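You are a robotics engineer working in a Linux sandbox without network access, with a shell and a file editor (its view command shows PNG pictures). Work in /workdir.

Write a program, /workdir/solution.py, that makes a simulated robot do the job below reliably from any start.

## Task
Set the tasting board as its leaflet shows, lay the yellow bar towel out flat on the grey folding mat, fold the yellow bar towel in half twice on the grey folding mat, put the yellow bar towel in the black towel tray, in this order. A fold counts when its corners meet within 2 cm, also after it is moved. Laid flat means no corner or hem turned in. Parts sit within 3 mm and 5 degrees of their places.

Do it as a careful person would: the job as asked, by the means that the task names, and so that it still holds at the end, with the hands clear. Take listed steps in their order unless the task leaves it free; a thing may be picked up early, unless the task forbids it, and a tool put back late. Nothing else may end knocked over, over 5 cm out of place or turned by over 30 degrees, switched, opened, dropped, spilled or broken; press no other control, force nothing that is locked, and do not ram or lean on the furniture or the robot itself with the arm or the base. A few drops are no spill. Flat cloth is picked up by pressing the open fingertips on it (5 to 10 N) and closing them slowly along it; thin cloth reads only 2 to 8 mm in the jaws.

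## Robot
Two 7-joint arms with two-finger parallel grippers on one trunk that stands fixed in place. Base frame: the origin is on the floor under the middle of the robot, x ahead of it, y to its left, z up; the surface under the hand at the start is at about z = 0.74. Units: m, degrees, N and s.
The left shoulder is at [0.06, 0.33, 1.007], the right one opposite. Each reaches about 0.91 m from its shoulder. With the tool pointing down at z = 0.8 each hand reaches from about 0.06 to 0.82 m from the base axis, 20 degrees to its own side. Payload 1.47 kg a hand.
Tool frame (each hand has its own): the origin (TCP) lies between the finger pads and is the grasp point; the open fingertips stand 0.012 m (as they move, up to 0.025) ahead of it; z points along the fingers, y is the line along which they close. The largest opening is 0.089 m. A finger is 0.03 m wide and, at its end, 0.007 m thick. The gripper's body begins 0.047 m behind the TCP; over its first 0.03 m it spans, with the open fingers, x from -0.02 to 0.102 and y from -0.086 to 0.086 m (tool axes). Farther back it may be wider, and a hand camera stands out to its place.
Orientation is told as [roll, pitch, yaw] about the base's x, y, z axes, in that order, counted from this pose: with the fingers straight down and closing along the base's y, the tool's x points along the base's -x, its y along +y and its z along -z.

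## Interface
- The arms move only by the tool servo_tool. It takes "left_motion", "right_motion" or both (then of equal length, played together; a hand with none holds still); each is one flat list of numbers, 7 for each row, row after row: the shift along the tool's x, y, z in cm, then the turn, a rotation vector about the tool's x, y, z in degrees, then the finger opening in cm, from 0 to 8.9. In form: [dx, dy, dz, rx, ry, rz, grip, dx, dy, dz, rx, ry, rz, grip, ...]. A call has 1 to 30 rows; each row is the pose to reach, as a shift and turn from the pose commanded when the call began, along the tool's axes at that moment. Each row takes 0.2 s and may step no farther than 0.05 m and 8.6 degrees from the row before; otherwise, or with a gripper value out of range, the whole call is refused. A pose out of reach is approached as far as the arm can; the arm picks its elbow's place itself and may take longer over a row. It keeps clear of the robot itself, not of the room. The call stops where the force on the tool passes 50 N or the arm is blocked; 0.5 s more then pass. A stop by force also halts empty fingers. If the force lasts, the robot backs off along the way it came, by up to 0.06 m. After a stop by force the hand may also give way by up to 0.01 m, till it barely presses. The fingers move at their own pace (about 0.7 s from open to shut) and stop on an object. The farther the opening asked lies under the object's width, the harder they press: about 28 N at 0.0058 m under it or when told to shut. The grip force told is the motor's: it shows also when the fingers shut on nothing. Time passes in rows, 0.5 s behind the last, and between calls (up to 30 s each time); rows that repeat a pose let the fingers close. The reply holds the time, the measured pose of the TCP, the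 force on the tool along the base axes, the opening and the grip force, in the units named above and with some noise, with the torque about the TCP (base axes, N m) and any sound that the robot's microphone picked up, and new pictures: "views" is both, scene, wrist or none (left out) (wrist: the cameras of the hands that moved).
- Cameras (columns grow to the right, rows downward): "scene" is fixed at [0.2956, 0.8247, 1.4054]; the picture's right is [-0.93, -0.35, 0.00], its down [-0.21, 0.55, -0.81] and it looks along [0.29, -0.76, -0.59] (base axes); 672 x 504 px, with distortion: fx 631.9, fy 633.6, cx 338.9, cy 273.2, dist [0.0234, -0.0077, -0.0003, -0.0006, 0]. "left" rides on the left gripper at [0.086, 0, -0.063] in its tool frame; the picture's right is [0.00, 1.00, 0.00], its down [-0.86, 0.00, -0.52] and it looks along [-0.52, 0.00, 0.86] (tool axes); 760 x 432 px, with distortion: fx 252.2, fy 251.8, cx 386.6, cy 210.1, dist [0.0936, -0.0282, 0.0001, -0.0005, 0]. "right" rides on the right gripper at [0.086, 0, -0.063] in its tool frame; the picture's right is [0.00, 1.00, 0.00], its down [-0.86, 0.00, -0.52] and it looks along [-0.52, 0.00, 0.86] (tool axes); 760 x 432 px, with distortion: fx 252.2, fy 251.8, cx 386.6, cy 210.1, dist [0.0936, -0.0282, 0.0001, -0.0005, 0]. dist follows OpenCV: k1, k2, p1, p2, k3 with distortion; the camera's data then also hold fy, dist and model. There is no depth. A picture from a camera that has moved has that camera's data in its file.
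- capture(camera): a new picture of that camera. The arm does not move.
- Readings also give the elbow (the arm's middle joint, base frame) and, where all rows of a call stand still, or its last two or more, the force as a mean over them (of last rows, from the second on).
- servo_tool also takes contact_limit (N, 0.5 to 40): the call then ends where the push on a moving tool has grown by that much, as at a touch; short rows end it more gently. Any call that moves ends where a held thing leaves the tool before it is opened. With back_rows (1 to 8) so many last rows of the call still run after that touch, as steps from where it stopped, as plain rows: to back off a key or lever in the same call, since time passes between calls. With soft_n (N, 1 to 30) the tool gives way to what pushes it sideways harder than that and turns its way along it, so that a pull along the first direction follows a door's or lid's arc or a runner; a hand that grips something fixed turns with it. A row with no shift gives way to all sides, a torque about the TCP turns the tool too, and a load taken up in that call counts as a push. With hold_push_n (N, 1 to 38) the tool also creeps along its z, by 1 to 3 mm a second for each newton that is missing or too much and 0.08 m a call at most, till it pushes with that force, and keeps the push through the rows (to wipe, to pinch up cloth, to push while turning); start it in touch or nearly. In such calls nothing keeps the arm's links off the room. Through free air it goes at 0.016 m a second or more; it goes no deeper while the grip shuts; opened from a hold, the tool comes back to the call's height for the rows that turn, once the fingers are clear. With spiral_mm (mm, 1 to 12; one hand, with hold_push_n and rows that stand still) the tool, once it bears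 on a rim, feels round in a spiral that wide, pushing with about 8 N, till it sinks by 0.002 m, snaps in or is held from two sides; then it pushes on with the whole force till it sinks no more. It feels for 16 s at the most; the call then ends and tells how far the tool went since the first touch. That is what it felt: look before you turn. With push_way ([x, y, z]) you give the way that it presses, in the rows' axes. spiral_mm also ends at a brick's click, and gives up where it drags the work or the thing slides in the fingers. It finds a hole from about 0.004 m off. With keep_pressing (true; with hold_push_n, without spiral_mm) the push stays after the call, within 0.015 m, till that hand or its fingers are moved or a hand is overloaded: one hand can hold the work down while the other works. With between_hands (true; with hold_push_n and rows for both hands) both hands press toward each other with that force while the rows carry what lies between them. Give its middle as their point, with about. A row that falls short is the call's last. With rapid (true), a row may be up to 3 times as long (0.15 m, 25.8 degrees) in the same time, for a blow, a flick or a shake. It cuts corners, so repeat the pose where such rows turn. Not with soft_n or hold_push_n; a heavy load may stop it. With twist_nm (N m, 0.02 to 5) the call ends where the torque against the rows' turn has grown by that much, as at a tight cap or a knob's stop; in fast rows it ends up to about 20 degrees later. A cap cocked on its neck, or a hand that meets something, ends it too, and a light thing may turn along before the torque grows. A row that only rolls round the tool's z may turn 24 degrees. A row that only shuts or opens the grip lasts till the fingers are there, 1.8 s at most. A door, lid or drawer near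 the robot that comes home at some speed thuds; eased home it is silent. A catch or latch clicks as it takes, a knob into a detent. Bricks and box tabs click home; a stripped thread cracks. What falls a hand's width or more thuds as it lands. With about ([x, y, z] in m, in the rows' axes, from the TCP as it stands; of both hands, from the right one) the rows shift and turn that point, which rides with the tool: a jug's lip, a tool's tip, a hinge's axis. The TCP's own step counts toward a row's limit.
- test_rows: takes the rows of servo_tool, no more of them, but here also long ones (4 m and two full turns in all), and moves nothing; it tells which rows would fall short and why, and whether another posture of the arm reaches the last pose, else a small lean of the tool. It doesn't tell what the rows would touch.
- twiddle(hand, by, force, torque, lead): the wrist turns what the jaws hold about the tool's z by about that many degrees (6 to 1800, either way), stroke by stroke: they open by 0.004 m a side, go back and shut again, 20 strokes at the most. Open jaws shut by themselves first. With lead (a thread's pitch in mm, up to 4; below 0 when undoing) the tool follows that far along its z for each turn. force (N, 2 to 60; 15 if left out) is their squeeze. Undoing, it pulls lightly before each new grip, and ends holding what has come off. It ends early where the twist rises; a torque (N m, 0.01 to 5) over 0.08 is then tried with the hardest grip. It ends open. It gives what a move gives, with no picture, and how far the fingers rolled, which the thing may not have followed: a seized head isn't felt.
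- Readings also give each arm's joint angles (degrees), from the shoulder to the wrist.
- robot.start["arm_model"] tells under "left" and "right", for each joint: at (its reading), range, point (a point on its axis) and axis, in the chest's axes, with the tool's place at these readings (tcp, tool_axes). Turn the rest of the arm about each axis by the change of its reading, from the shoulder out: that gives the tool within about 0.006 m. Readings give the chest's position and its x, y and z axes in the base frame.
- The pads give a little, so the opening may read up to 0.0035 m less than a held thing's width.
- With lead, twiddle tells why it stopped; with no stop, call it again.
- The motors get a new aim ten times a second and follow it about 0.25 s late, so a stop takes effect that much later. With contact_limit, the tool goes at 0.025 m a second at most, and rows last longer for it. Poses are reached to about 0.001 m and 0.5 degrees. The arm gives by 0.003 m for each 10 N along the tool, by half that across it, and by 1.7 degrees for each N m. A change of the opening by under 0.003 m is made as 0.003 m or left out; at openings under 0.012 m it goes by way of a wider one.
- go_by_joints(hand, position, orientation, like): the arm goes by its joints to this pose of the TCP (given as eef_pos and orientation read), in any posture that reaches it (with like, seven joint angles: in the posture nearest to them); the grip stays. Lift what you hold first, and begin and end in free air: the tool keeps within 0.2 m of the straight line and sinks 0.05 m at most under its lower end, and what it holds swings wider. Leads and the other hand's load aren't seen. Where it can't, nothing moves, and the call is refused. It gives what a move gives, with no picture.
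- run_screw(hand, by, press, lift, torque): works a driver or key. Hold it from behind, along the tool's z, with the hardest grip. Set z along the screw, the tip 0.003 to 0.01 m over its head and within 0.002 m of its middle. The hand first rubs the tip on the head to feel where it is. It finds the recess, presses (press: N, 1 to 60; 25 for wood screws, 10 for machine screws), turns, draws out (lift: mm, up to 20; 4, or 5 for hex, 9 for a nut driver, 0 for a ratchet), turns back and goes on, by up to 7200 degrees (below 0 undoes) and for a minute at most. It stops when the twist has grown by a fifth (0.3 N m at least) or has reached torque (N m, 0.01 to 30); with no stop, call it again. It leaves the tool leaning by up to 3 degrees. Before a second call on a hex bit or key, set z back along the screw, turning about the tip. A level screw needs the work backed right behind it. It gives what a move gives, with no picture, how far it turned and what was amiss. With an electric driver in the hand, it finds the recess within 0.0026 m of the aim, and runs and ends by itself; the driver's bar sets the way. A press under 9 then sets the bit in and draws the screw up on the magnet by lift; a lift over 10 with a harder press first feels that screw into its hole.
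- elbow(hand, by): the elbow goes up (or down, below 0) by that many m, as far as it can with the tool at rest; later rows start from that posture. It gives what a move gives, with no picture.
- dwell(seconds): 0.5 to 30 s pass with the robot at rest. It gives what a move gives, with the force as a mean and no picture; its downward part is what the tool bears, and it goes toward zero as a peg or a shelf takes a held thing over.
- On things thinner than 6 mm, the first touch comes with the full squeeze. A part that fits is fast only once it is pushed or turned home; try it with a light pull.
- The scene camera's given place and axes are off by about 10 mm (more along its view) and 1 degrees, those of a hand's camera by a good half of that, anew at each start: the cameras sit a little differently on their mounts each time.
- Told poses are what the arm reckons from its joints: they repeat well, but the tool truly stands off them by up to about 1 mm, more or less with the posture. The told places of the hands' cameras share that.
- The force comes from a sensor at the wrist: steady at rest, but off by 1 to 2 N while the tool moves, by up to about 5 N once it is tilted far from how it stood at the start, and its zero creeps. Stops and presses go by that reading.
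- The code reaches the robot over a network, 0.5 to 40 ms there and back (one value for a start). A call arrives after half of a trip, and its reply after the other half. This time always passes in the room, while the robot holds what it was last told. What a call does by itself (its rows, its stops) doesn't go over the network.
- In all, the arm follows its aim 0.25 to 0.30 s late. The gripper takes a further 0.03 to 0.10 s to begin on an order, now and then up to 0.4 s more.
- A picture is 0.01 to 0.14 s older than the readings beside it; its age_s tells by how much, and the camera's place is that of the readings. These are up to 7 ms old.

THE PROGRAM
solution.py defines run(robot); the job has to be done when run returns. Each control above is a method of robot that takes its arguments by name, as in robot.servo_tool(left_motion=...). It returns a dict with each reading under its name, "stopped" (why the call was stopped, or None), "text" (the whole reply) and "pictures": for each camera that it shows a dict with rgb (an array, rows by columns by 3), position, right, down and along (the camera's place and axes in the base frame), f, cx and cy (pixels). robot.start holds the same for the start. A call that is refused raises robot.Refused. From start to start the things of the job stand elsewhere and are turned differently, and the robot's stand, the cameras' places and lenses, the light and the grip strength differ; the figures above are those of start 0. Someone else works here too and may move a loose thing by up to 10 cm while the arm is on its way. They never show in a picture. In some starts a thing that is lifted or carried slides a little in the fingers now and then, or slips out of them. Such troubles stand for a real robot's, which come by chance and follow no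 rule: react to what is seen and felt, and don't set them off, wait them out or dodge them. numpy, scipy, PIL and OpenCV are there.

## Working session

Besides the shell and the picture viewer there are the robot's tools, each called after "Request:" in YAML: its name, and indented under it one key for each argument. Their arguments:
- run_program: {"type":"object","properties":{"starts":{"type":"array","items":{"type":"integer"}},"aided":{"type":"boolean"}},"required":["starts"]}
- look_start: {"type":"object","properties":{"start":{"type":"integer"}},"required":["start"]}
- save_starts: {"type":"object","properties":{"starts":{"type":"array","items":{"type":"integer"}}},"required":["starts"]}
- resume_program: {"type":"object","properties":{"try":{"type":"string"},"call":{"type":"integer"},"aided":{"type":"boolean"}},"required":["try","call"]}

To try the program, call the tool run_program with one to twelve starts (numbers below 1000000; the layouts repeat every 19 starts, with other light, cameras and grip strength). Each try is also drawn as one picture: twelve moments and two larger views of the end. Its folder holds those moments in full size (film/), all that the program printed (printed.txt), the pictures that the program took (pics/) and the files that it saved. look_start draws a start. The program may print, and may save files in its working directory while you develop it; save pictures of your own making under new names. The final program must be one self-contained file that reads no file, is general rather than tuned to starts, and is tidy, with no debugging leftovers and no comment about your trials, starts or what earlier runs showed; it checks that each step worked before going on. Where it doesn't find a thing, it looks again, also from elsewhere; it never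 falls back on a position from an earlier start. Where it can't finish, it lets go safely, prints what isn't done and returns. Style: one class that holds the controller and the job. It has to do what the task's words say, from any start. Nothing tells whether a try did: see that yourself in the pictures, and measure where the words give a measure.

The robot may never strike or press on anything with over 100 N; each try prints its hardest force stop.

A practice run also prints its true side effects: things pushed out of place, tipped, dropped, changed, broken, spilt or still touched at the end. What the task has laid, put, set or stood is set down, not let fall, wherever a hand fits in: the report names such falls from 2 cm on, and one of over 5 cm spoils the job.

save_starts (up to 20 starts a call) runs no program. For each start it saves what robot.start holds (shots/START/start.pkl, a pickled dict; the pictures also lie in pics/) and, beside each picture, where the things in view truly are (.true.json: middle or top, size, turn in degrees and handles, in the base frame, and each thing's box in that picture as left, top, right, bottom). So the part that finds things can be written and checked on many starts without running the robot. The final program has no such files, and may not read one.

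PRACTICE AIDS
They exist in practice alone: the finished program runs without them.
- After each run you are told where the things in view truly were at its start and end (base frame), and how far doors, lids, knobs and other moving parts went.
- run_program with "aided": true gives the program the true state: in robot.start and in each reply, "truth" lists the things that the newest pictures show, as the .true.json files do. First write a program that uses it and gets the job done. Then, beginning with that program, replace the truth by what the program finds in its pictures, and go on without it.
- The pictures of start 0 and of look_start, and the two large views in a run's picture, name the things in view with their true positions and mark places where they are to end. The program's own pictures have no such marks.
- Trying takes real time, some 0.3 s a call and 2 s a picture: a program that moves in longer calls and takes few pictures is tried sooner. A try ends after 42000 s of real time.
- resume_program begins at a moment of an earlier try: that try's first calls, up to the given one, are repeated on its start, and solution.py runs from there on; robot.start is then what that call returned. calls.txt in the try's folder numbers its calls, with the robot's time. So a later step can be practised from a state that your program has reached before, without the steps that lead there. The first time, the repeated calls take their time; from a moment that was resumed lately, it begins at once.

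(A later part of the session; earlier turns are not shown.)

View /workdir/tmp/a.png

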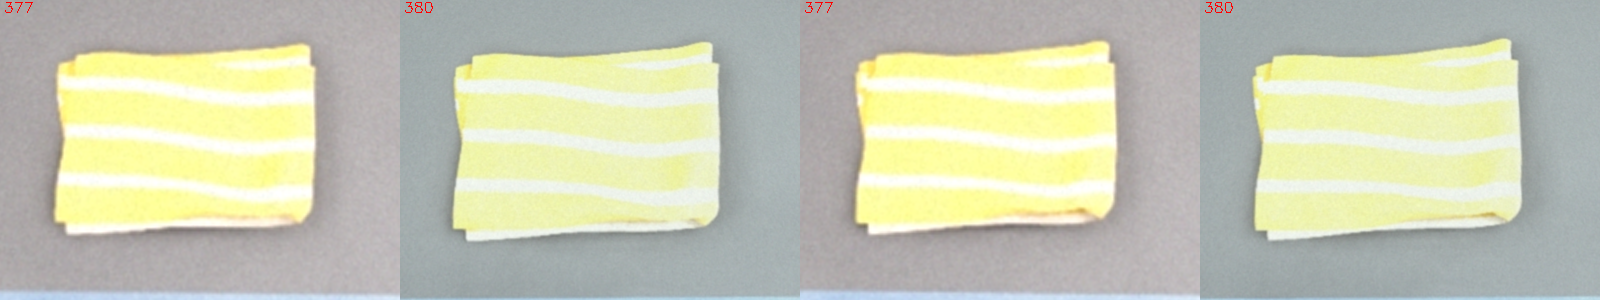

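```bash
cd /workdir && cmp solution.py tmp/final_v4.py && echo same_as_v4; diff -r src src_bak_198; wc -l solution.py; cat src/70_fold.py
```

```text
same_as_v4
diff -r src/70_fold.py src_bak_198/70_fold.py
116,119c116
<         """How far the hanging hems reach into the right hand's fingers, as the left hand sees it from the side.
< 
<         Also returns their sag: from 0 if the open side stands well above the folded one, to 1 if it hangs below it.
<         """
---
>         """How far the hanging hems reach into the right hand's fingers, as the left hand sees it from the side."""
131c128
<         return (np.mean(hems), ramp(hems[1] - hems[0], 0.008, -0.002)) if min(hems) > -0.008 else (OVERHANG, 0)
---
>         return np.mean(hems) if min(hems) > -0.008 else OVERHANG
133c130
<     def lay_end(self, corner, sag):
---
>     def lay_end(self, corner):
136,137c133,134
<         The hand is twisted, since the stiff folded edge takes up more cloth in the bend; less so if the open
<         side sags. It passes on that side, so that a curled corner unrolls as it meets the lower half.
---
>         The hand is twisted, since the stiff folded edge takes up more cloth in the bend. It passes on the
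>         open side, so that a curled corner unrolls as it meets the lower half.
140,142c137,139
<                  (0.086, 0.058, 0.08, 7.5, 17), (0.041, 0.046, 0.048, 25, 10), (0.035, 0.057, 0.02, 30, 7))
<         *descent, down = (hanging(corner, *knot) for knot in slope + sag * SAG)
<         self.sweep({RIGHT: descent}, pace=0.015, rest=2)
---
>                  (0.086, 0.058, 0.08, 7.5, 17), (0.041, 0.046, 0.048, 25, 10))
>         self.sweep({RIGHT: [hanging(corner, *knot) for knot in slope]}, pace=0.015, rest=2)
>         down = hanging(corner, 0.035, 0.057, 0.02, 30, 7)
178,179c175
<         overhang, sag = self.overhang()
<         back = 0.002 + 0.8 * (overhang - OVERHANG)
---
>         back = 0.002 + 0.8 * (self.overhang() - OVERHANG)
182c178
<         self.lay_end(goal, sag)
---
>         self.lay_end(goal)
1923 solution.py

    # ------------------------------------------------------------------ folding and stowing

    def fold_lengthwise(self, chart):
        """Lift the towel's long middle line at both ends, and draw the hanging halves down together."""
        def station(hand, back, up):
            xy = FOLD_X + 0.01 + back, self.towel_place()[1] + SIDE[hand] * gap / 2
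            return aim(xy, 0.766 + up, 90 * SIDE[hand])

        def holds():
            return {hand: (middles[hand] - 0.022 * side * unit(way), way - 90 + 90 * side)
                    for hand, side in SIDE.items()}

        corners = self.quad(chart)
        ends = {LEFT: corners[:2], RIGHT: corners[2:]}
        middles = {hand: (one['tip'] + other['tip']) / 2 for hand, (one, other) in ends.items()}
        way = heading(middles[LEFT] - middles[RIGHT])
        self.hover(holds(), OPEN)
        for hand in HANDS:
            close = self.see_close(hand)
            middles[hand] = np.mean([self.end(close, corner, BREADTH / 2) for corner in ends[hand]], 0)
        self.note('middles', middles)
        if self.gather(holds(), 0.05, 6) < 0.0016:
            self.release(dict.fromkeys(HANDS))
            raise RuntimeError('the middle of the towel is missed')
        gap = norm(self.told[LEFT][:2] - self.told[RIGHT][:2])
        lifts = {hand: [self.shifted(hand, up=0.12), station(hand, 0.22, 0.146)] for hand in HANDS}
        self.sweep(lifts, pace=0.02, rest=3)
        slope = (0.21, 0.136), (0.11, 0.09), (0.025, 0.03), (0, 0.005)
        self.sweep({hand: [station(hand, *knot) for knot in slope] for hand in HANDS}, pace=0.02, rest=1)
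        self.release(dict.fromkeys(HANDS), 0.03)

    def squared(self, chart, corner, reach=None):
        """A corner of the folded towel, made exact from its edges; reach is how much fold gives its heading.

        The hem's innermost point counts, since a part that rests on something seems to stand out.
        """
        fold = self.edge(chart, beside(corner, 0.05, 0, 0)[:2], corner['short'])
        turn = 0
        if reach:
            farther = self.edge(chart, beside(corner, reach, 0, 0)[:2], corner['short'])
            turn = wrap(heading(farther - fold) - corner['long'])
        long = corner['long'] + turn
        short = long + 90 * np.sign(wrap(corner['short'] - corner['long']))
        hem = [self.edge(chart, beside(corner, 0, across, 0)[:2], long) for across in (0.03, 0.06, 0.09)]
        return {'tip': fold + max((hem - fold) @ unit(long)) * unit(long), 'long': long, 'short': short}

    def pinch_fold(self, corner):
        """Pinch the fold near a corner with the left hand. Returns the corner as it was found.

        One fingertip pins the cloth, and the other sweeps the fold up to it.
        """
        def fingers(width, up):
            return tipped(beside(corner, 0.017, 0.022 - width / 2, 0.0075 + up), yaw, -30 * unit(corner['long']), width)

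        span = 0.034
        easy = easy_yaw(LEFT, corner['tip'])
        yaw = easy + wrap(corner['long'] + 180 - easy)
        for _ in range(3):
            if not self.travel({**REST, LEFT: fingers(span, 0.08)}, grip=span):
                raise RuntimeError('a hand does not reach the towel')
            corner = self.squared(self.see_close(LEFT, 0.004), corner)
            self.go(LEFT, fingers(span, 0.025))
            self.feel(LEFT, fingers(span, -0.02), 2)
            up = self.told[LEFT][2] - fingers(span, 0)[2]
            widths = span, span, *np.linspace(span, 0.013, 5), 0, 0, 0
            self.play({LEFT: [(fingers(width, up), width) for width in widths]}, hold_push_n=6)
            self.go(LEFT, self.shifted(LEFT, up=0.008), rest=1)
            self.note('lifter', up * 1000, self.width(LEFT) * 1000)
            if self.width(LEFT) > 0.0013:
                return corner
            self.play({LEFT: [(fingers(width, up), width) for width in widths[:1:-1]]})
            self.go(LEFT, self.shifted(LEFT, up=0.06), pace=0.02)
        raise RuntimeError('the fold of the towel is missed')

    def clasp(self, corner):
        """Comb the hems that hang beside the left hand together, and take them with the right one, if it can."""
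        def fingers(depth, up):
            return clasping(beside(corner, 0.025, 0.06, up) + depth * inward, inward, vec(0, 0, 1), 35)

        inward = vec(*unit(corner['long'] + wrap(corner['short'] - corner['long']) / 3), 0)
        self.travel({RIGHT: fingers(-0.04, 0.165)}, grip=0.06)
        self.reading = self.robot.elbow(hand=RIGHT, by=0.3)
        for depth in (0.013, 0.022):
            self.go(RIGHT, fingers(-0.04, 0.125), rest=2)
            self.go(RIGHT, fingers(depth + 0.003, 0.125), pace=0.012, rest=2)
            widths = 0.05, 0.04, 0.035, 0.03, 0.026, 0.023, 0.02, 0.02
            comb = np.linspace((depth + 0.003, 0.125), (depth, 0.095), len(widths))
            self.play({RIGHT: [(fingers(*point), width) for point, width in zip(comb, widths)]})
            self.work_fingers({RIGHT: None}, (0.02, 0.013, 0, 0, 0))
            self.note('clasp', self.width(RIGHT) * 1000)
            if self.width(RIGHT) > 0.002:
                return True
            self.go(RIGHT, grip=0.06, rest=3)
        self.travel({RIGHT: fingers(-0.06, 0.165)}, clear=0)
        return False

    def take_end(self, corner):
        """Raise an end of the halved towel by its fold, and pass it to the right hand. Returns its open corner."""
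        corner = self.pinch_fold(corner)
        back, pinched = unit(corner['long']), self.shifted(LEFT)
        way = [tipped(beside(corner, *point), pinched[3], -lean * back)
               for *point, lean in ((0.04, 0.045, 0.06, 30), (0.055, 0.06, 0.155, 40))]
        if not self.sweep({LEFT: way}, pace=0.012, rest=2):
            raise RuntimeError('the towel has slipped out')
        if not self.clasp(corner):
            self.go(LEFT, way[0], pinched, pace=0.012)
            self.release({LEFT: corner['short'] + 180}, 0.034)
            raise RuntimeError('the hems of the towel are missed')
        self.work_fingers({LEFT: None}, (0, 0.013, 0.025, 0.03))
        self.go(LEFT, self.shifted(LEFT, 0.02 * back, 0.025), self.shifted(LEFT, 0.09 * back, 0.1), pace=0.02)
        self.travel({LEFT: REST[LEFT]})
        return opposite(corner)

    def overhang(self):
        """How far the hanging hems reach into the right hand's fingers, as the left hand sees it from the side.

        Also returns their sag: from 0 if the open side stands well above the folded one, to 1 if it hangs below it.
        """
        def hem(*places):
            points = [[(sin * depth - cos * aside, 0, tip_length(0) - cos * depth - sin * aside) for depth in depths]
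                      for aside in np.linspace(*places, 8)]
            tint = yellowness(*cv2.split(self.sample(view['image'], self.project(view, carry(tool, points))))).max(0)
            return depths[np.argmin(tint > 0.6 * tint[0])]

        self.travel({LEFT: aim(self.told[RIGHT][:2] + (-0.02, 0.21), 0.93, 180, (20, -62))})
        view, tool = self.look(LEFT), self.tool(RIGHT)
        (cos, sin), depths = unit(SLANT), np.arange(-0.012, 0.04, 0.0005)
        hems = hem(0.036, 0.052), hem(-0.03, -0.014)
        self.note('overhang', vec(*hems) * 1000)
        return (np.mean(hems), ramp(hems[1] - hems[0], 0.008, -0.002)) if min(hems) > -0.008 else (OVERHANG, 0)

    def lay_end(self, corner, sag):
        """Draw the hanging hems down till their open corner lies on the given one, and stroke them over flat.

        The hand is twisted, since the stiff folded edge takes up more cloth in the bend; less so if the open
        side sags. It passes on that side, so that a curled corner unrolls as it meets the lower half.
        """
        slope = ((0.19, 0.065, 0.18, -15, 22), (0.13, 0.065, 0.13, -15, 22),
                 (0.086, 0.058, 0.08, 7.5, 17), (0.041, 0.046, 0.048, 25, 10), (0.035, 0.057, 0.02, 30, 7))
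        *descent, down = (hanging(corner, *knot) for knot in slope + sag * SAG)
        self.sweep({RIGHT: descent}, pace=0.015, rest=2)
        if not self.sweep({RIGHT: [down]}, pace=0.008, rest=2):
            raise RuntimeError('the towel has slipped out')
        out, way = vec(*-unit(corner['long']), 0), matrix(down)[:3, 1]
        way *= np.sign(way @ out)
        stroke = (0, 0), (0.013, 0.01), (0.02, 0.02), (0.02, 0.03), (0.02, 0.04), (0.02, 0.05)
        self.play({RIGHT: [(down + (*out * shift - way * width / 2, 0, 0, 0), width) for width, shift in stroke]})
        self.go(RIGHT, self.shifted(RIGHT, 0.02 * out[:2], 0.08), pace=0.015)
        self.go(RIGHT, self.shifted(RIGHT, up=0.1))
        self.untangle(RIGHT, -180)

    def pat(self, corner):
        """Press the layers of a corner together with the shut left fingers."""
        spot = {LEFT: (corner['tip'] + 0.02 * unit(diagonal(corner)), 135)}
        self.clear_way(LEFT)
        self.hover(spot, 0)
        self.touch_down(spot, 0)
        self.work_fingers({LEFT: None}, np.zeros(6), hold_push_n=5)
        self.go(LEFT, self.shifted(LEFT, up=0.08), pace=0.02)

    def fold_across(self, chart):
        """Take the right end of the halved towel, draw the left one clear of the board, and lay them together."""
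        _, goal, _, corner = self.quad(chart)
        corner = self.take_end(self.squared(chart, corner, 0.3))
        draw = max(goal['tip'][1] - min(self.board_end() - 0.14, self.mat[1, 3] + 0.08), 0.03)
        way = [hanging(corner, along, BREADTH / 4, up, swing)
               for along, up, swing in ((0.05, 0.12, 30), (0.02, 0.16, 15), (0.155 - draw, 0.19, 15))]
        if not self.sweep({RIGHT: way}, pace=0.015, rest=2):
            raise RuntimeError('the towel has slipped out')
        near = goal['tip'] - draw * unit(corner['long'])
        self.travel({LEFT: aim(near + (-0.1, 0), 0.93, 180, (25, 0))}, grip=OPEN)
        close = self.see_close(LEFT, 0.008)
        goal = {**goal, 'tip': self.tip(close, near, diagonal(goal), 0.07)}
        hem = [self.edge(close, beside(goal, 0, across, 0)[:2], goal['long']) for across in (0.02, 0.11)]
        short = heading(hem[1] - hem[0])
        self.note('goal', goal['tip'] * 1000, short)
        overhang, sag = self.overhang()
        back = 0.002 + 0.8 * (overhang - OVERHANG)
        goal = {'tip': beside(goal, back, 0.002, 0)[:2], 'long': corner['long'] + 180, 'short': short}
        self.travel({LEFT: REST[LEFT]})
        self.lay_end(goal, sag)
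        self.pat(goal)

    def take_hems(self, hem, way):
        """Pin the folded towel with one left fingertip, and sweep its four hems up to it with the other.

        The hand is rolled so that the sweeping fingertip stays on the table while the other presses on the cloth.
        It rises a little before it shuts, since the pinned cloth would wedge the fingers apart.
        """
        def fingers(width, up):
            width = max(width, 0.005)
            thick = np.interp(width, (0.005, 0.013, 0.03), (0.004, 0.0045, 0.0038))
            roll = np.degrees(np.arcsin(thick / (width + 0.007)))
            ahead, down = width / 2 * unit(roll)
            point = vec(*hem + (ahead - NIP) * unit(way), TABLE + thick + up - down)
            return tipped(point, way + 90, stretching(LEFT, hem) - roll * unit(way), width)

        span = NIP + 0.01
        if not self.travel({**REST, LEFT: fingers(span, 0.08)}, grip=span):
            raise RuntimeError('a hand does not reach the towel')
        hem = self.edge(self.see_close(LEFT, 0.008), hem, way + 180)
        self.go(LEFT, fingers(span, 0.025))
        self.feel(LEFT, fingers(span, -0.02), 2)
        up = self.told[LEFT][2] - fingers(span, 0)[2]
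        widths = span, span, *np.linspace(span, 0.013, 10), 0.013
        self.play({LEFT: [(fingers(width, up), width) for width in widths]}, hold_push_n=10)
        for up in (0.007, 0.011, 0.015):
            self.play({LEFT: [(fingers(width, up), width) for width in (0.013, 0.013, 0.013, 0, 0, 0)]})
            self.note('nip', self.width(LEFT) * 1000)
            if not 0.0078 < self.width(LEFT) < 0.0095:     # A thicker bunch would spring out if it were let go.
                break
        self.go(LEFT, self.shifted(LEFT, 0.01 * unit(way), 0.03 - up), pace=0.006, rest=1)
        self.note('hems', hem * 1000, way, up * 1000, self.width(LEFT) * 1000)
        if self.width(LEFT) < 0.003:
            self.set_hems(way, 0.02)
            self.slide(LEFT, hem - 0.08 * unit(way), -0.025 * unit(way), 4)
            raise RuntimeError('not all layers of the towel are caught')

    def set_hems(self, way, up):
        """Open the left hand at a height, and stroke the held hems over forward with its rear fingertip."""
        def fingers(width):
            lean = np.interp(width, (0.013, 0.05), (-5, 20))
            point = vec(*rear + width / 2 * unit(way), TABLE + up + width / 2 * unit(lean)[1])
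            return tipped(point, self.told[LEFT][3], stretching(LEFT, rear) + lean * unit(way), width)

        tool = matrix(self.told[LEFT])
        rear = (tool[:3, 3] + tool[:3, 2] * tip_length(0))[:2]
        self.go(LEFT, fingers(0), pace=0.01)
        self.play({LEFT: [(fingers(width), width) for width in (0, *np.linspace(0.013, 0.05, 5), 0.05)]})
        self.go(LEFT, self.shifted(LEFT, 0.03 * unit(way)), pace=0.008)
        self.go(LEFT, self.shifted(LEFT, up=0.06), pace=0.02)

    def tow(self, way, knots):
        """Draw the folded towel by its hems through (x, y, height) knots. Returns its heading then.

        It stays flat, since its halves would slide apart if they hung. The hand turns as the towel trails it,
        and leans so that the hems do not flop back.
        """
        tool = matrix(self.told[LEFT])
        knots = np.array([tool[:3, 3] + tool[:3, 2] * tip_length(0) - (0, 0, TABLE), *knots])
        marks = np.r_[0, np.cumsum(norm(np.diff(knots, axis=0), axis=1))]
        tail, poses = knots[0, :2] - TRAIL * unit(way), []
        for mark in np.linspace(0, marks[-1], int(marks[-1] / 0.005) + 2)[1:]:
            *xy, up = (np.interp(mark, marks, values) for values in knots.T)
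            way += wrap(heading(xy - tail) - way)
            tail = xy - TRAIL * unit(way)
            lean = stretching(LEFT, xy + 0.06 * unit(way)) - 16 * unit(way)
            poses.append(tipped(vec(*xy, TABLE + up), way + 90, lean))
        self.sweep({LEFT: poses}, pace=0.012, rest=2)
        self.note('towed', way, self.width(LEFT) * 1000)
        return way

    def stow(self, chart):
        """Draw the folded towel round behind the board and over the rim into the tray. False if it comes undone.

        The hems are laid over the far rim and drawn back, so that it combs them out flat.
        """
        way = 90
        for tries in itertools.count():
            middle, size, turn = cv2.minAreaRect(chart['rim'].astype(np.float32))
            self.note('in tray', 'size', np.sort(size) * 1000, chart['area'] * 1e4)
            self.find_tray()
            inside = max(clearance(self.tray, TRAY_HALF, place) for place in chart['rim']) < -0.005
            draped = not inside and self.tray[1, 3] - middle[1] < 0.04
            if min(size) > BREADTH / 2 + 0.033 or not -0.027 < LENGTH / 2 - max(size) < (0.04 if draped else 0.017):
                return False
            if inside:
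                return True
            if tries == 7:
                raise RuntimeError('the towel is not in the tray')
            way += wrap(turn + 90 * (size[1] > size[0]) - way, 180)
            hem = middle + max(size) / 2 * unit(way)
            try:
                if draped:
                    self.slide(LEFT, vec(*middle), self.tray[:2, 3] - middle, 4)
                else:
                    self.take_hems(hem, way)
                    way = self.tow(way, self.course(hem - NIP * unit(way)))
                    self.set_hems(way, 0.042)
                    middle = self.told[LEFT][:2] - 0.06 * unit(way)
            except RuntimeError as error:
                self.note('mishap', error)
                self.let_go()
            chart = self.see_towel(vec(*middle), 0.012)

    def course(self, start):
        """The (x, y, height) knots that lead the hand from a place round the board's end and along the tray."""
        along = unit(90 + wrap(heading(self.tray[:2, 1]) - 90, 180))
        lane = [(*self.tray[:2, 3] + (0.005, 0) + mark * along, up) for mark, up in (
            (-0.25, 0.03), (-0.19, 0.06), (-0.1, 0.06), (-0.02, 0.045), (0.133, 0.042))]
        ahead = [knot for knot in lane[:-1] if knot[1] > start[1] + 0.03] + lane[-1:]
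        if start[0] < lane[0][0] - 0.08:
            ahead.insert(0, (lane[0][0] - 0.07, min(start[1] + 0.03, self.board_end() - 0.12), 0.02))
        return ahead

    # ------------------------------------------------------------------ the job

    def fold(self, step, chart, before, after):
        """Fold the towel from one size to another. Returns its chart then, or None if it has to be laid out anew.

        Halves that do not meet make the outline wider by half as much.
        """
        for _ in range(3):
            try:
                step(chart)
            except RuntimeError as error:
                self.note('mishap', error)
                self.let_go()
            chart = self.see_towel(vec(FOLD_X + 0.07, self.towel_place()[1]), 0.01 if after[1] < LENGTH else 0.006)
            misfit = self.misfit(chart, *after)
            self.note('FOLD', misfit * 1000)
            halved = np.r_[np.tile(np.less(after, before), 2), True]
            if misfit.min() > -0.013 and (misfit < np.where(halved, 0.012, 0.021)).all():
                return chart
            if abs(self.misfit(chart, *before)).max() > 0.03:
                break
        return None

    def put_towel_away(self):
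        """Lay the towel out, fold it twice and stow it; from the beginning again if a fold does not hold."""
        sizes = (BREADTH, LENGTH), (BREADTH / 2, LENGTH), (BREADTH / 2, LENGTH / 2)
        for _ in range(3):
            self.undone = STEPS[1:]
            chart = self.lay_out()
            self.undone = STEPS[2:]
            chart = self.fold(self.fold_lengthwise, chart, *sizes[:2])
            chart = chart and self.fold(self.fold_across, chart, *sizes[1:])
            if chart:
                self.undone = STEPS[3:]
                if self.stow(chart):
                    return
        self.undone = STEPS[2:]
        raise RuntimeError('the corners of the towel do not meet')

    def run(self):
        try:
            self.travel({RIGHT: REST[RIGHT]})
            self.set_board()
            self.undone = STEPS[1:]
            self.make_room()
            self.find_tray()
            self.calibrate_right()
            self.put_towel_away()
            self.undone = STEPS[:1]
            self.set_board()    # Checks the board again, and puts back what has left its place.
            self.travel(REST)
        except (RuntimeError, self.robot.Refused) as error:
            print(f'Not done: {", ".join(self.undone)} ({error}).')
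            with contextlib.suppress(RuntimeError, self.robot.Refused):
                self.let_go()
```

```bash
cd /workdir && cat src/10_things.py; cat tmp/x.sh; cat tmp/stages.py
```

```text
def clue(colour, weight, points):
    """A clue to a thing: this colour is seen at these points of it (or not, with a weight below 0)."""
    return colour, weight, np.array(list(points), float)


def grid(xs, ys, *zs):
    return itertools.product(xs, ys, zs)


def border(half_x, half_y, z):
    """Points along the sides of a rectangle."""
    shares = np.linspace(-0.9, 0.9, 15)
    return [*grid((-half_x, half_x), shares * half_y, z), *grid(shares * half_x, (-half_y, half_y), z)]


# How far the fingertips stand ahead of the tool's origin, by opening.
FINGERTIP = (0, 0.02, 0.03, 0.04, 0.05, 0.07, OPEN), (0.0245, 0.0255, 0.0254, 0.0246, 0.0233, 0.019, 0.0125)
FINGER_COLOUR = 1.03, 1, 0.965
# Hue, its spread, and the least saturation.
HUES = {'orange': (14, 8, 0.38), 'green': (133, 33, 0.2), 'purple': (277, 24, 0.25), 'wood': (38, 16, 0.2)}
PARTS_AREA = (0.12, 0.84), (-0.30, 0.64)
MAT_HALF, TRAY_HALF = (0.17, 0.245), (0.1, 0.135)
MAT_TO_EDGE = 0.19      # From the middle of the mat to the table's front edge,
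MAT_TO_END = 0.63       # and to its left end.

MAT = {
    'solids': [], 'lines': [rectangle(*MAT_HALF, 0)], 'step': 0.01, 'turns': range(-45, 46, 3),
    'area': ((0.1, 0.8), (-0.65, 0.35)), 'cell': 0.005,
    'clues': [clue('blue', -1, border(0.162, 0.237, 0)), clue('blue', 1, border(0.178, 0.253, 0))]}
TRAY = {
    'solids': [], 'lines': [rectangle(*TRAY_HALF, 0.025)], 'step': 0.01, 'turns': range(-90, 90, 4),
    'area': ((0.3, 1.0), (-0.1, 0.7)), 'cell': 0.005,
    'clues': [clue('dark', 0.5, border(0.088, 0.123, 0.012)), clue('blue', -1, border(0.092, 0.127, 0.02)),
              clue('blue', 0.7, border(0.112, 0.147, 0.012))]}

# The board's x runs toward the shaker's end and its y toward the signs' slots.
COLUMNS = {'orange': -0.0885, 'green': -0.0225, 'purple': 0.0435}
CUP_ROW, SIGN_ROW, SHAKER_SEAT = -0.0188, 0.0362, (0.1055, 0.0273)
BOARD = {
    'solids': [], 'step': 0.005, 'turns': range(0, 180, 5), 'area': ((0.26, 0.84), PARTS_AREA[1]), 'cell': 0.0025,
    'lines': [line for x in COLUMNS.values() for line in (
        circle(0.022, 0.019, x, CUP_ROW), circle(0.0256, 0.019, x, CUP_ROW),
        rectangle(0.0187, 0.0089, 0.019, x, SIGN_ROW))]
    + [circle(0.0143, 0.024, *SHAKER_SEAT), circle(0.0183, 0.024, *SHAKER_SEAT),
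       rectangle(0.105, 0.016, 0.019, -0.0225, 0.0365),
       np.c_[[-0.1275, -0.1275, 0.1275, 0.1275], [0.02, -0.0525, -0.0525, 0.0525], [0.011] * 4]],
    'clues': [clue('wood', 1, grid(np.arange(-0.12, 0.121, 0.01), np.arange(-0.045, 0.046, 0.01), 0.015)),
              clue('wood', -0.7, grid(np.arange(-0.12, 0.121, 0.01), (-0.065, 0.065), 0.015)),
              clue('wood', -0.3, grid((-0.14, 0.14), np.arange(-0.045, 0.046, 0.01), 0.015))]}
BOARD_BULK = {'solids': [block(0.13, 0.055, 0, 0.024)]}
# A part's origin is the middle of its foot. hold: how high on it the fingertips come.
# floor: the height of its seat over the table; rim: the seat's depth.
# clues find it standing, body in any pose. waists: heights at which it is taken
# when it lies, with its width there; depth: how far the fingertips then pass its axis.
SIGN = {
    'solids': [block(0.0178, 0.0079, 0, 0.016), block(0.0118, 0.0038, 0.016, 0.054),
               block(0.0248, 0.0039, 0.054, 0.08)],
    'lines': [rectangle(0.0248, 0.0039, 0.08), rectangle(0.0178, 0.0079, 0.016)],
    'step': 0.0025, 'turns': range(0, 180, 10), 'area': PARTS_AREA, 'cell': 0.0025,
    'height': 0.08, 'width': 0.008, 'hold': 0.057, 'floor': 0.009, 'rim': 0.01,
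    'waists': [(0.067, 0.0496), (0.035, 0.0236), (0.008, 0.0356)], 'depth': 0.007,
    'clues': [clue('own', 0.35, grid(np.arange(-0.02, 0.021, 0.005), [0], 0.076)),
              clue('own', 0.35, grid(np.arange(-0.02, 0.021, 0.005), [0], 0.058)),
              clue('own', 0.3, grid((-0.008, 0, 0.008), [0], 0.034)),
              clue('own', -0.3, grid((-0.023, 0.023), [0], 0.034)),
              clue('own', -0.3, grid((-0.01, 0, 0.01), (-0.014, 0.014), 0.058))],
    'body': [clue('own', 0.4, grid((-0.021, -0.007, 0.007, 0.021), [0], 0.058, 0.076)),
             clue('own', 0.25, grid((-0.008, 0.008), [0], 0.022, 0.034, 0.046)),
             clue('own', 0.35, block(0.014, 0.004, 0.004, 0.012)),
             clue('own', -0.3, grid((-0.02, 0.02), [0], 0.025, 0.035, 0.045)),
             clue('own', -0.15, grid((-0.012, 0.012), [0], -0.007, 0.086)),
             clue('own', -0.15, grid((-0.03, 0.03), [0], 0.008, 0.067)),
             clue('own', -0.2, grid((-0.008, 0.008), (-0.014, 0.014), 0.03, 0.07))]}
CUP = {
    'solids': [lathe((0.0197, 0), (0.0197, 0.009)), lathe((0.0197, 0.009), (0.0252, 0.02), (0.026, 0.052))],
    'lines': [circle(0.0231, 0.052)], 'step': 0.003, 'turns': [0], 'area': PARTS_AREA, 'cell': 0.0025,
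    'height': 0.052, 'width': 0.052, 'hold': 0.037, 'floor': 0.012, 'rim': 0.007,
    'waists': [(0.032, 0.05), (0.015, 0.047)], 'depth': 0.016,
    'clues': [clue('own', 0.7, circle(0.0245, 0.052)), clue('own', 0.3, circle(0.021, 0.025)),
              clue('white', 0.3, circle(0.016, 0.052)), clue('own', -0.6, circle(0.012, 0.052))],
    'body': [clue('own', 0.9, lathe((0.017, 0.003), (0.021, 0.018), (0.022, 0.034), (0.0245, 0.049), every=4)),
             clue('own', -0.6, lathe((0.012, -0.006), (0.026, 0), (0.03, 0.025), (0.031, 0.054), every=4)),
             clue('white', 0.15, lathe((0.013, 0.05), every=4)), clue('own', -0.15, lathe((0.013, 0.056), every=4))]}
SHAKER = {
    'solids': [lathe((0.0127, 0), (0.0132, 0.054), (0.0102, 0.058))],
    'lines': [circle(0.0102, 0.058)], 'step': 0.003, 'turns': [0], 'area': PARTS_AREA, 'cell': 0.0025,
    'height': 0.058, 'width': 0.026, 'hold': 0.034, 'floor': 0.012, 'rim': 0.012,
    'waists': [(0.034, 0.026), (0.015, 0.026)], 'depth': 0.012,
    'clues': [clue('white', 0.3, circle(0.005, 0.058)), clue('white', 0.3, circle(0.005, 0.02)),
              clue('edge', 0.6, circle(0.0105, 0.058)), clue('edge', -0.4, circle(0.003, 0.058)),
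              clue('white', -0.2, circle(0.022, 0.058))],
    'body': [clue('pale', 1, lathe((0.009, 0.004), (0.009, 0.022), (0.009, 0.04), every=4)),
             clue('pale', -0.8, lathe((0.009, -0.006), (0.02, 0.004), (0.02, 0.022), (0.02, 0.04), every=4)),
             clue('pale', -0.2, lathe((0.011, 0.051), every=4)),
             clue('edge', 0.3, lathe((0.011, 0.051), (0.009, 0.058), every=4))]}
# The leaflet's order of work: name -> shape, colour and place on the board.
PARTS = {**{f'{colour} sign': (SIGN, colour, (x, SIGN_ROW)) for colour, x in COLUMNS.items()},
         **{f'{colour} cup': (CUP, colour, (x, CUP_ROW)) for colour, x in COLUMNS.items()},
         'shaker': (SHAKER, 'white', SHAKER_SEAT)}

# The towel's stripes run along its long side.
LENGTH, BREADTH, PITCH = 0.41, 0.27, 0.0394
FOLD_X = 0.36           # How far ahead the first fold comes to lie, so that both hands can work at its ends.
SLANT = 28              # How the right hand slants on the hems that it carries for the second fold,
OVERHANG = 0.018        # and how far they reach into its fingers as a rule.
TRAIL = 0.09            # The folded towel follows the hand like a trailer of this length.
NIP = 0.045             # How far inside its hems the folded towel is pinned, so that all layers can buckle.
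TOWEL_AREA, CELL = ((0.1, 1.0), (-0.7, 0.6)), 0.002
# What lies around a corner of the towel: a map, its mean that counts as wrong and as right, and the lines
# whose greatest mean counts: from, to, and how far across the stripes, all from the end of the outermost stripe.
CORNER = [('stripe', 0.4, 0.9, 0.004, 0.03, [0]),
          ('stripe', 0.2, 0.7, 0.03, 0.06, [-0.003, 0.003]),
          ('stripe', 0.3, 0.8, 0.007, 0.045, [PITCH - 0.002, PITCH + 0.002]),
          ('stripe', -0.8, 0.6, 0.01, 0.03, 2 * PITCH + vec(-0.005, 0, 0.005)),
          ('stripe', 0.5, 0.1, 0, 0.05, PITCH / 2 + vec(-0.004, 0.004)),
          ('stripe', 0.6, 0.15, 0.002, 0.04, [-0.011]),
          ('stripe', 0.6, 0.1, -0.009, -0.003, [0]),
          ('stripe', 0.6, 0.2, -0.02, -0.008, [PITCH]),
          ('stripe', 0.8, 0.45, 0.005, 0.05, np.arange(-0.052, -0.025, 0.004)),
          ('cloth', 0.4, 0.8, 0.004, 0.05, [-0.009]),
          ('cloth', -0.5, 0.8, 0.055, 0.085, [0]),
          ('cloth', 0.6, 0.9, 0.01, 0.07, [0.06])]


# x.sh < trial text : makes solution.py
cd /workdir; { printf "import sys; sys.path.insert(0,'/workdir/dev')\nimport dbg  # %s\nTEXT=r'''\n" "$(cat src/*.py dev/x.py | md5sum | cut -c1-8)"; cat; printf "'''\ndef run(robot): dbg.trial(robot,TEXT)\n"; } > solution.py
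import sys,glob,json,cv2,os,numpy as np
def lev(f,area=((.15,.67),(-.52,.18)),cell=.0028):
    c=json.load(open(f[:-3]+'json')); c=c.get('camera',c); im=cv2.imread(f)
    xs,ys=(np.arange(a,b,cell/2)[::-1] for a,b in area); P=np.stack(np.broadcast_arrays(xs[:,None],ys[None],.743),-1)-c['position']
    s=P@np.array([c['right'],c['down'],c['along']]).T; x,y=s[...,0]/s[...,2],s[...,1]/s[...,2]; r=np.minimum(x*x+y*y,3); g=1+c['dist'][0]*r+c['dist'][1]*r*r
    o=cv2.remap(im,np.float32(c.get('f',c.get('fx'))*x*g+c['cx']),np.float32(c['fy']*y*g+c['cy']),cv2.INTER_LINEAR)
    return cv2.resize(o,None,fx=.5,fy=.5,interpolation=cv2.INTER_AREA)
T=[]
for r in sorted(glob.glob('runs/%s*'%sys.argv[1])):
    F=sorted(glob.glob(r+'/pics/*.png')); N=[(int(os.path.basename(f)[:3]),'right' in f) for f in F]
    k=[i for i in range(3,len(N)-1) if N[i+1][0]==N[i][0]+1 and N[i+1][1] and not N[i][1]][-1]
    after=[f for f in F[k+2:] if 'right' in f]
    for f in (F[k-1],after[0],after[-1]):
        im=lev(f); cv2.putText(im,r[-3:]+' '+os.path.basename(f)[:3],(3,12),0,.4,(0,0,255),1); T.append(im)
while len(T)%6: T.append(T[0]*0)
cv2.imwrite('tmp/a.png',np.vstack([np.hstack(T[i:i+6]) for i in range(0,len(T),6)]))
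```

```bash
cd /workdir && python tmp/stages.py 198; grep -n "def make_room" -A48 src/*.py | cut -d- -f3- ; grep -n "def towel_place" -A14 src/*.py | cut -d- -f3-; grep -n "def board_end" -A8 src/*.py | cut -d- -f3-
```

```text
src/60_towel.py:90:    def make_room(self):
        """Nudge the board to the left if it covers the towel's place on the mat: by under 5 cm, where that will do."""
        def fingers(past, z):
            end = self.board[:2, 3] - 0.1275 * unit(way)
            return aim(end + (past - 0.02) * unit(way), z, way, 20 * unit(way))

        for _ in range(3):
            lack = self.mat[1, 3] + 0.225 - self.board_end()
            if lack < 0.03:
                return
            way = 90 + wrap(heading(self.board[:2, 0]) - 90, 180)
            self.travel({**REST, LEFT: fingers(-0.03, 0.88)}, grip=0.06)
            there = self.fit_board([self.look(LEFT)], slide=4)
            if there:
                self.go(LEFT, fingers(-0.015, TABLE + 0.0285), pace=0.02)
                self.feel(LEFT, fingers(max(min(lack, 0.044), lack - 0.046), TABLE + 0.0285), 15)
                self.go(LEFT, fingers(-0.015, 0.79), fingers(-0.015, 0.9))
            self.set_board()
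            if there and self.board_end() > self.mat[1, 3] + 0.17:
                return
        raise RuntimeError('the board covers the mat')

    def has_room(self, hand, xy, spare=0.0):
        """Whether the hand can pinch at this place, or could once it is shifted by some spare distance."""
        return (0.17 < norm(xy - SHOULDER[hand]) < REACH + spare and xy[0] > self.mat[0, 3] - MAT_TO_EDGE
                and clearance(self.tray, TRAY_HALF, xy) > max(0.028 - spare, 0)
                and clearance(self.board, (0.14, 0.08), xy) > 0)

    def pair_plan(self, pair):
        """How to lift the towel by two corners, and what that is worth.

        The plan names the hem between them, the hand that goes first, how far it draws the other corner
        into reach, the hand that still falls short if any, and each hand's first and last yaw.
        """
        line = pair[LEFT]['tip'] - pair[RIGHT]['tip']
        swing = wrap(90 - heading(line))
        arms = [np.linspace(SHOULDER[hand], pair[hand]['tip'], 20) for hand in HANDS]
        worth = pair[LEFT]['score'] * pair[RIGHT]['score'] * (1 - abs(swing) / 900) * (abs(swing) < 125)
        worth *= ramp(norm(arms[0][:, None] - arms[1], axis=2).min(), 0.08, 0.14)
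        for hem, length, gain in (('long', LENGTH, 3), ('short', BREADTH, 1.2)):
            if all(corner['score'] > 0.4 and abs(wrap(corner[hem] - heading(-SIDE[hand] * line))) < 20
                   for hand, corner in pair.items()):
                worth *= gain if abs(norm(line) - length) < 0.06 else 0.5
        if norm(line) > LENGTH + 0.03 or all(self.was_laid(corner, 0.07) for corner in pair.values()):
            worth *= 0.5
        hem = 'long' if norm(line) > 0.3 else 'short'
        first, second = sorted(HANDS, key=lambda hand: pair[hand]['tip'][0])
        draws = np.outer(np.arange(0, 0.09 if norm(line) > 0.25 else 0.01, 0.01), SIDE[first] * unit(heading(line)))
        far = norm(pair[second]['tip'] + draws - SHOULDER[second], axis=1)
src/60_towel.py:85:    def towel_place(self):
        """The middle of the open towel's place on the mat, clear of the board."""
        x, y = self.mat[:2, 3]
        return vec(x, np.clip(self.board_end() - 0.235, y - 0.038, y))

    def make_room(self):
        """Nudge the board to the left if it covers the towel's place on the mat: by under 5 cm, where that will do."""
        def fingers(past, z):
            end = self.board[:2, 3] - 0.1275 * unit(way)
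            return aim(end + (past - 0.02) * unit(way), z, way, 20 * unit(way))

        for _ in range(3):
            lack = self.mat[1, 3] + 0.225 - self.board_end()
            if lack < 0.03:
                return
src/60_towel.py:81:    def board_end(self):
        """How far to the right the board reaches."""
        return carry(self.board, rectangle(0.1275, 0.0525, 0))[:, 1].min()

    def towel_place(self):
        """The middle of the open towel's place on the mat, clear of the board."""
        x, y = self.mat[:2, 3]
        return vec(x, np.clip(self.board_end() - 0.235, y - 0.038, y))
```

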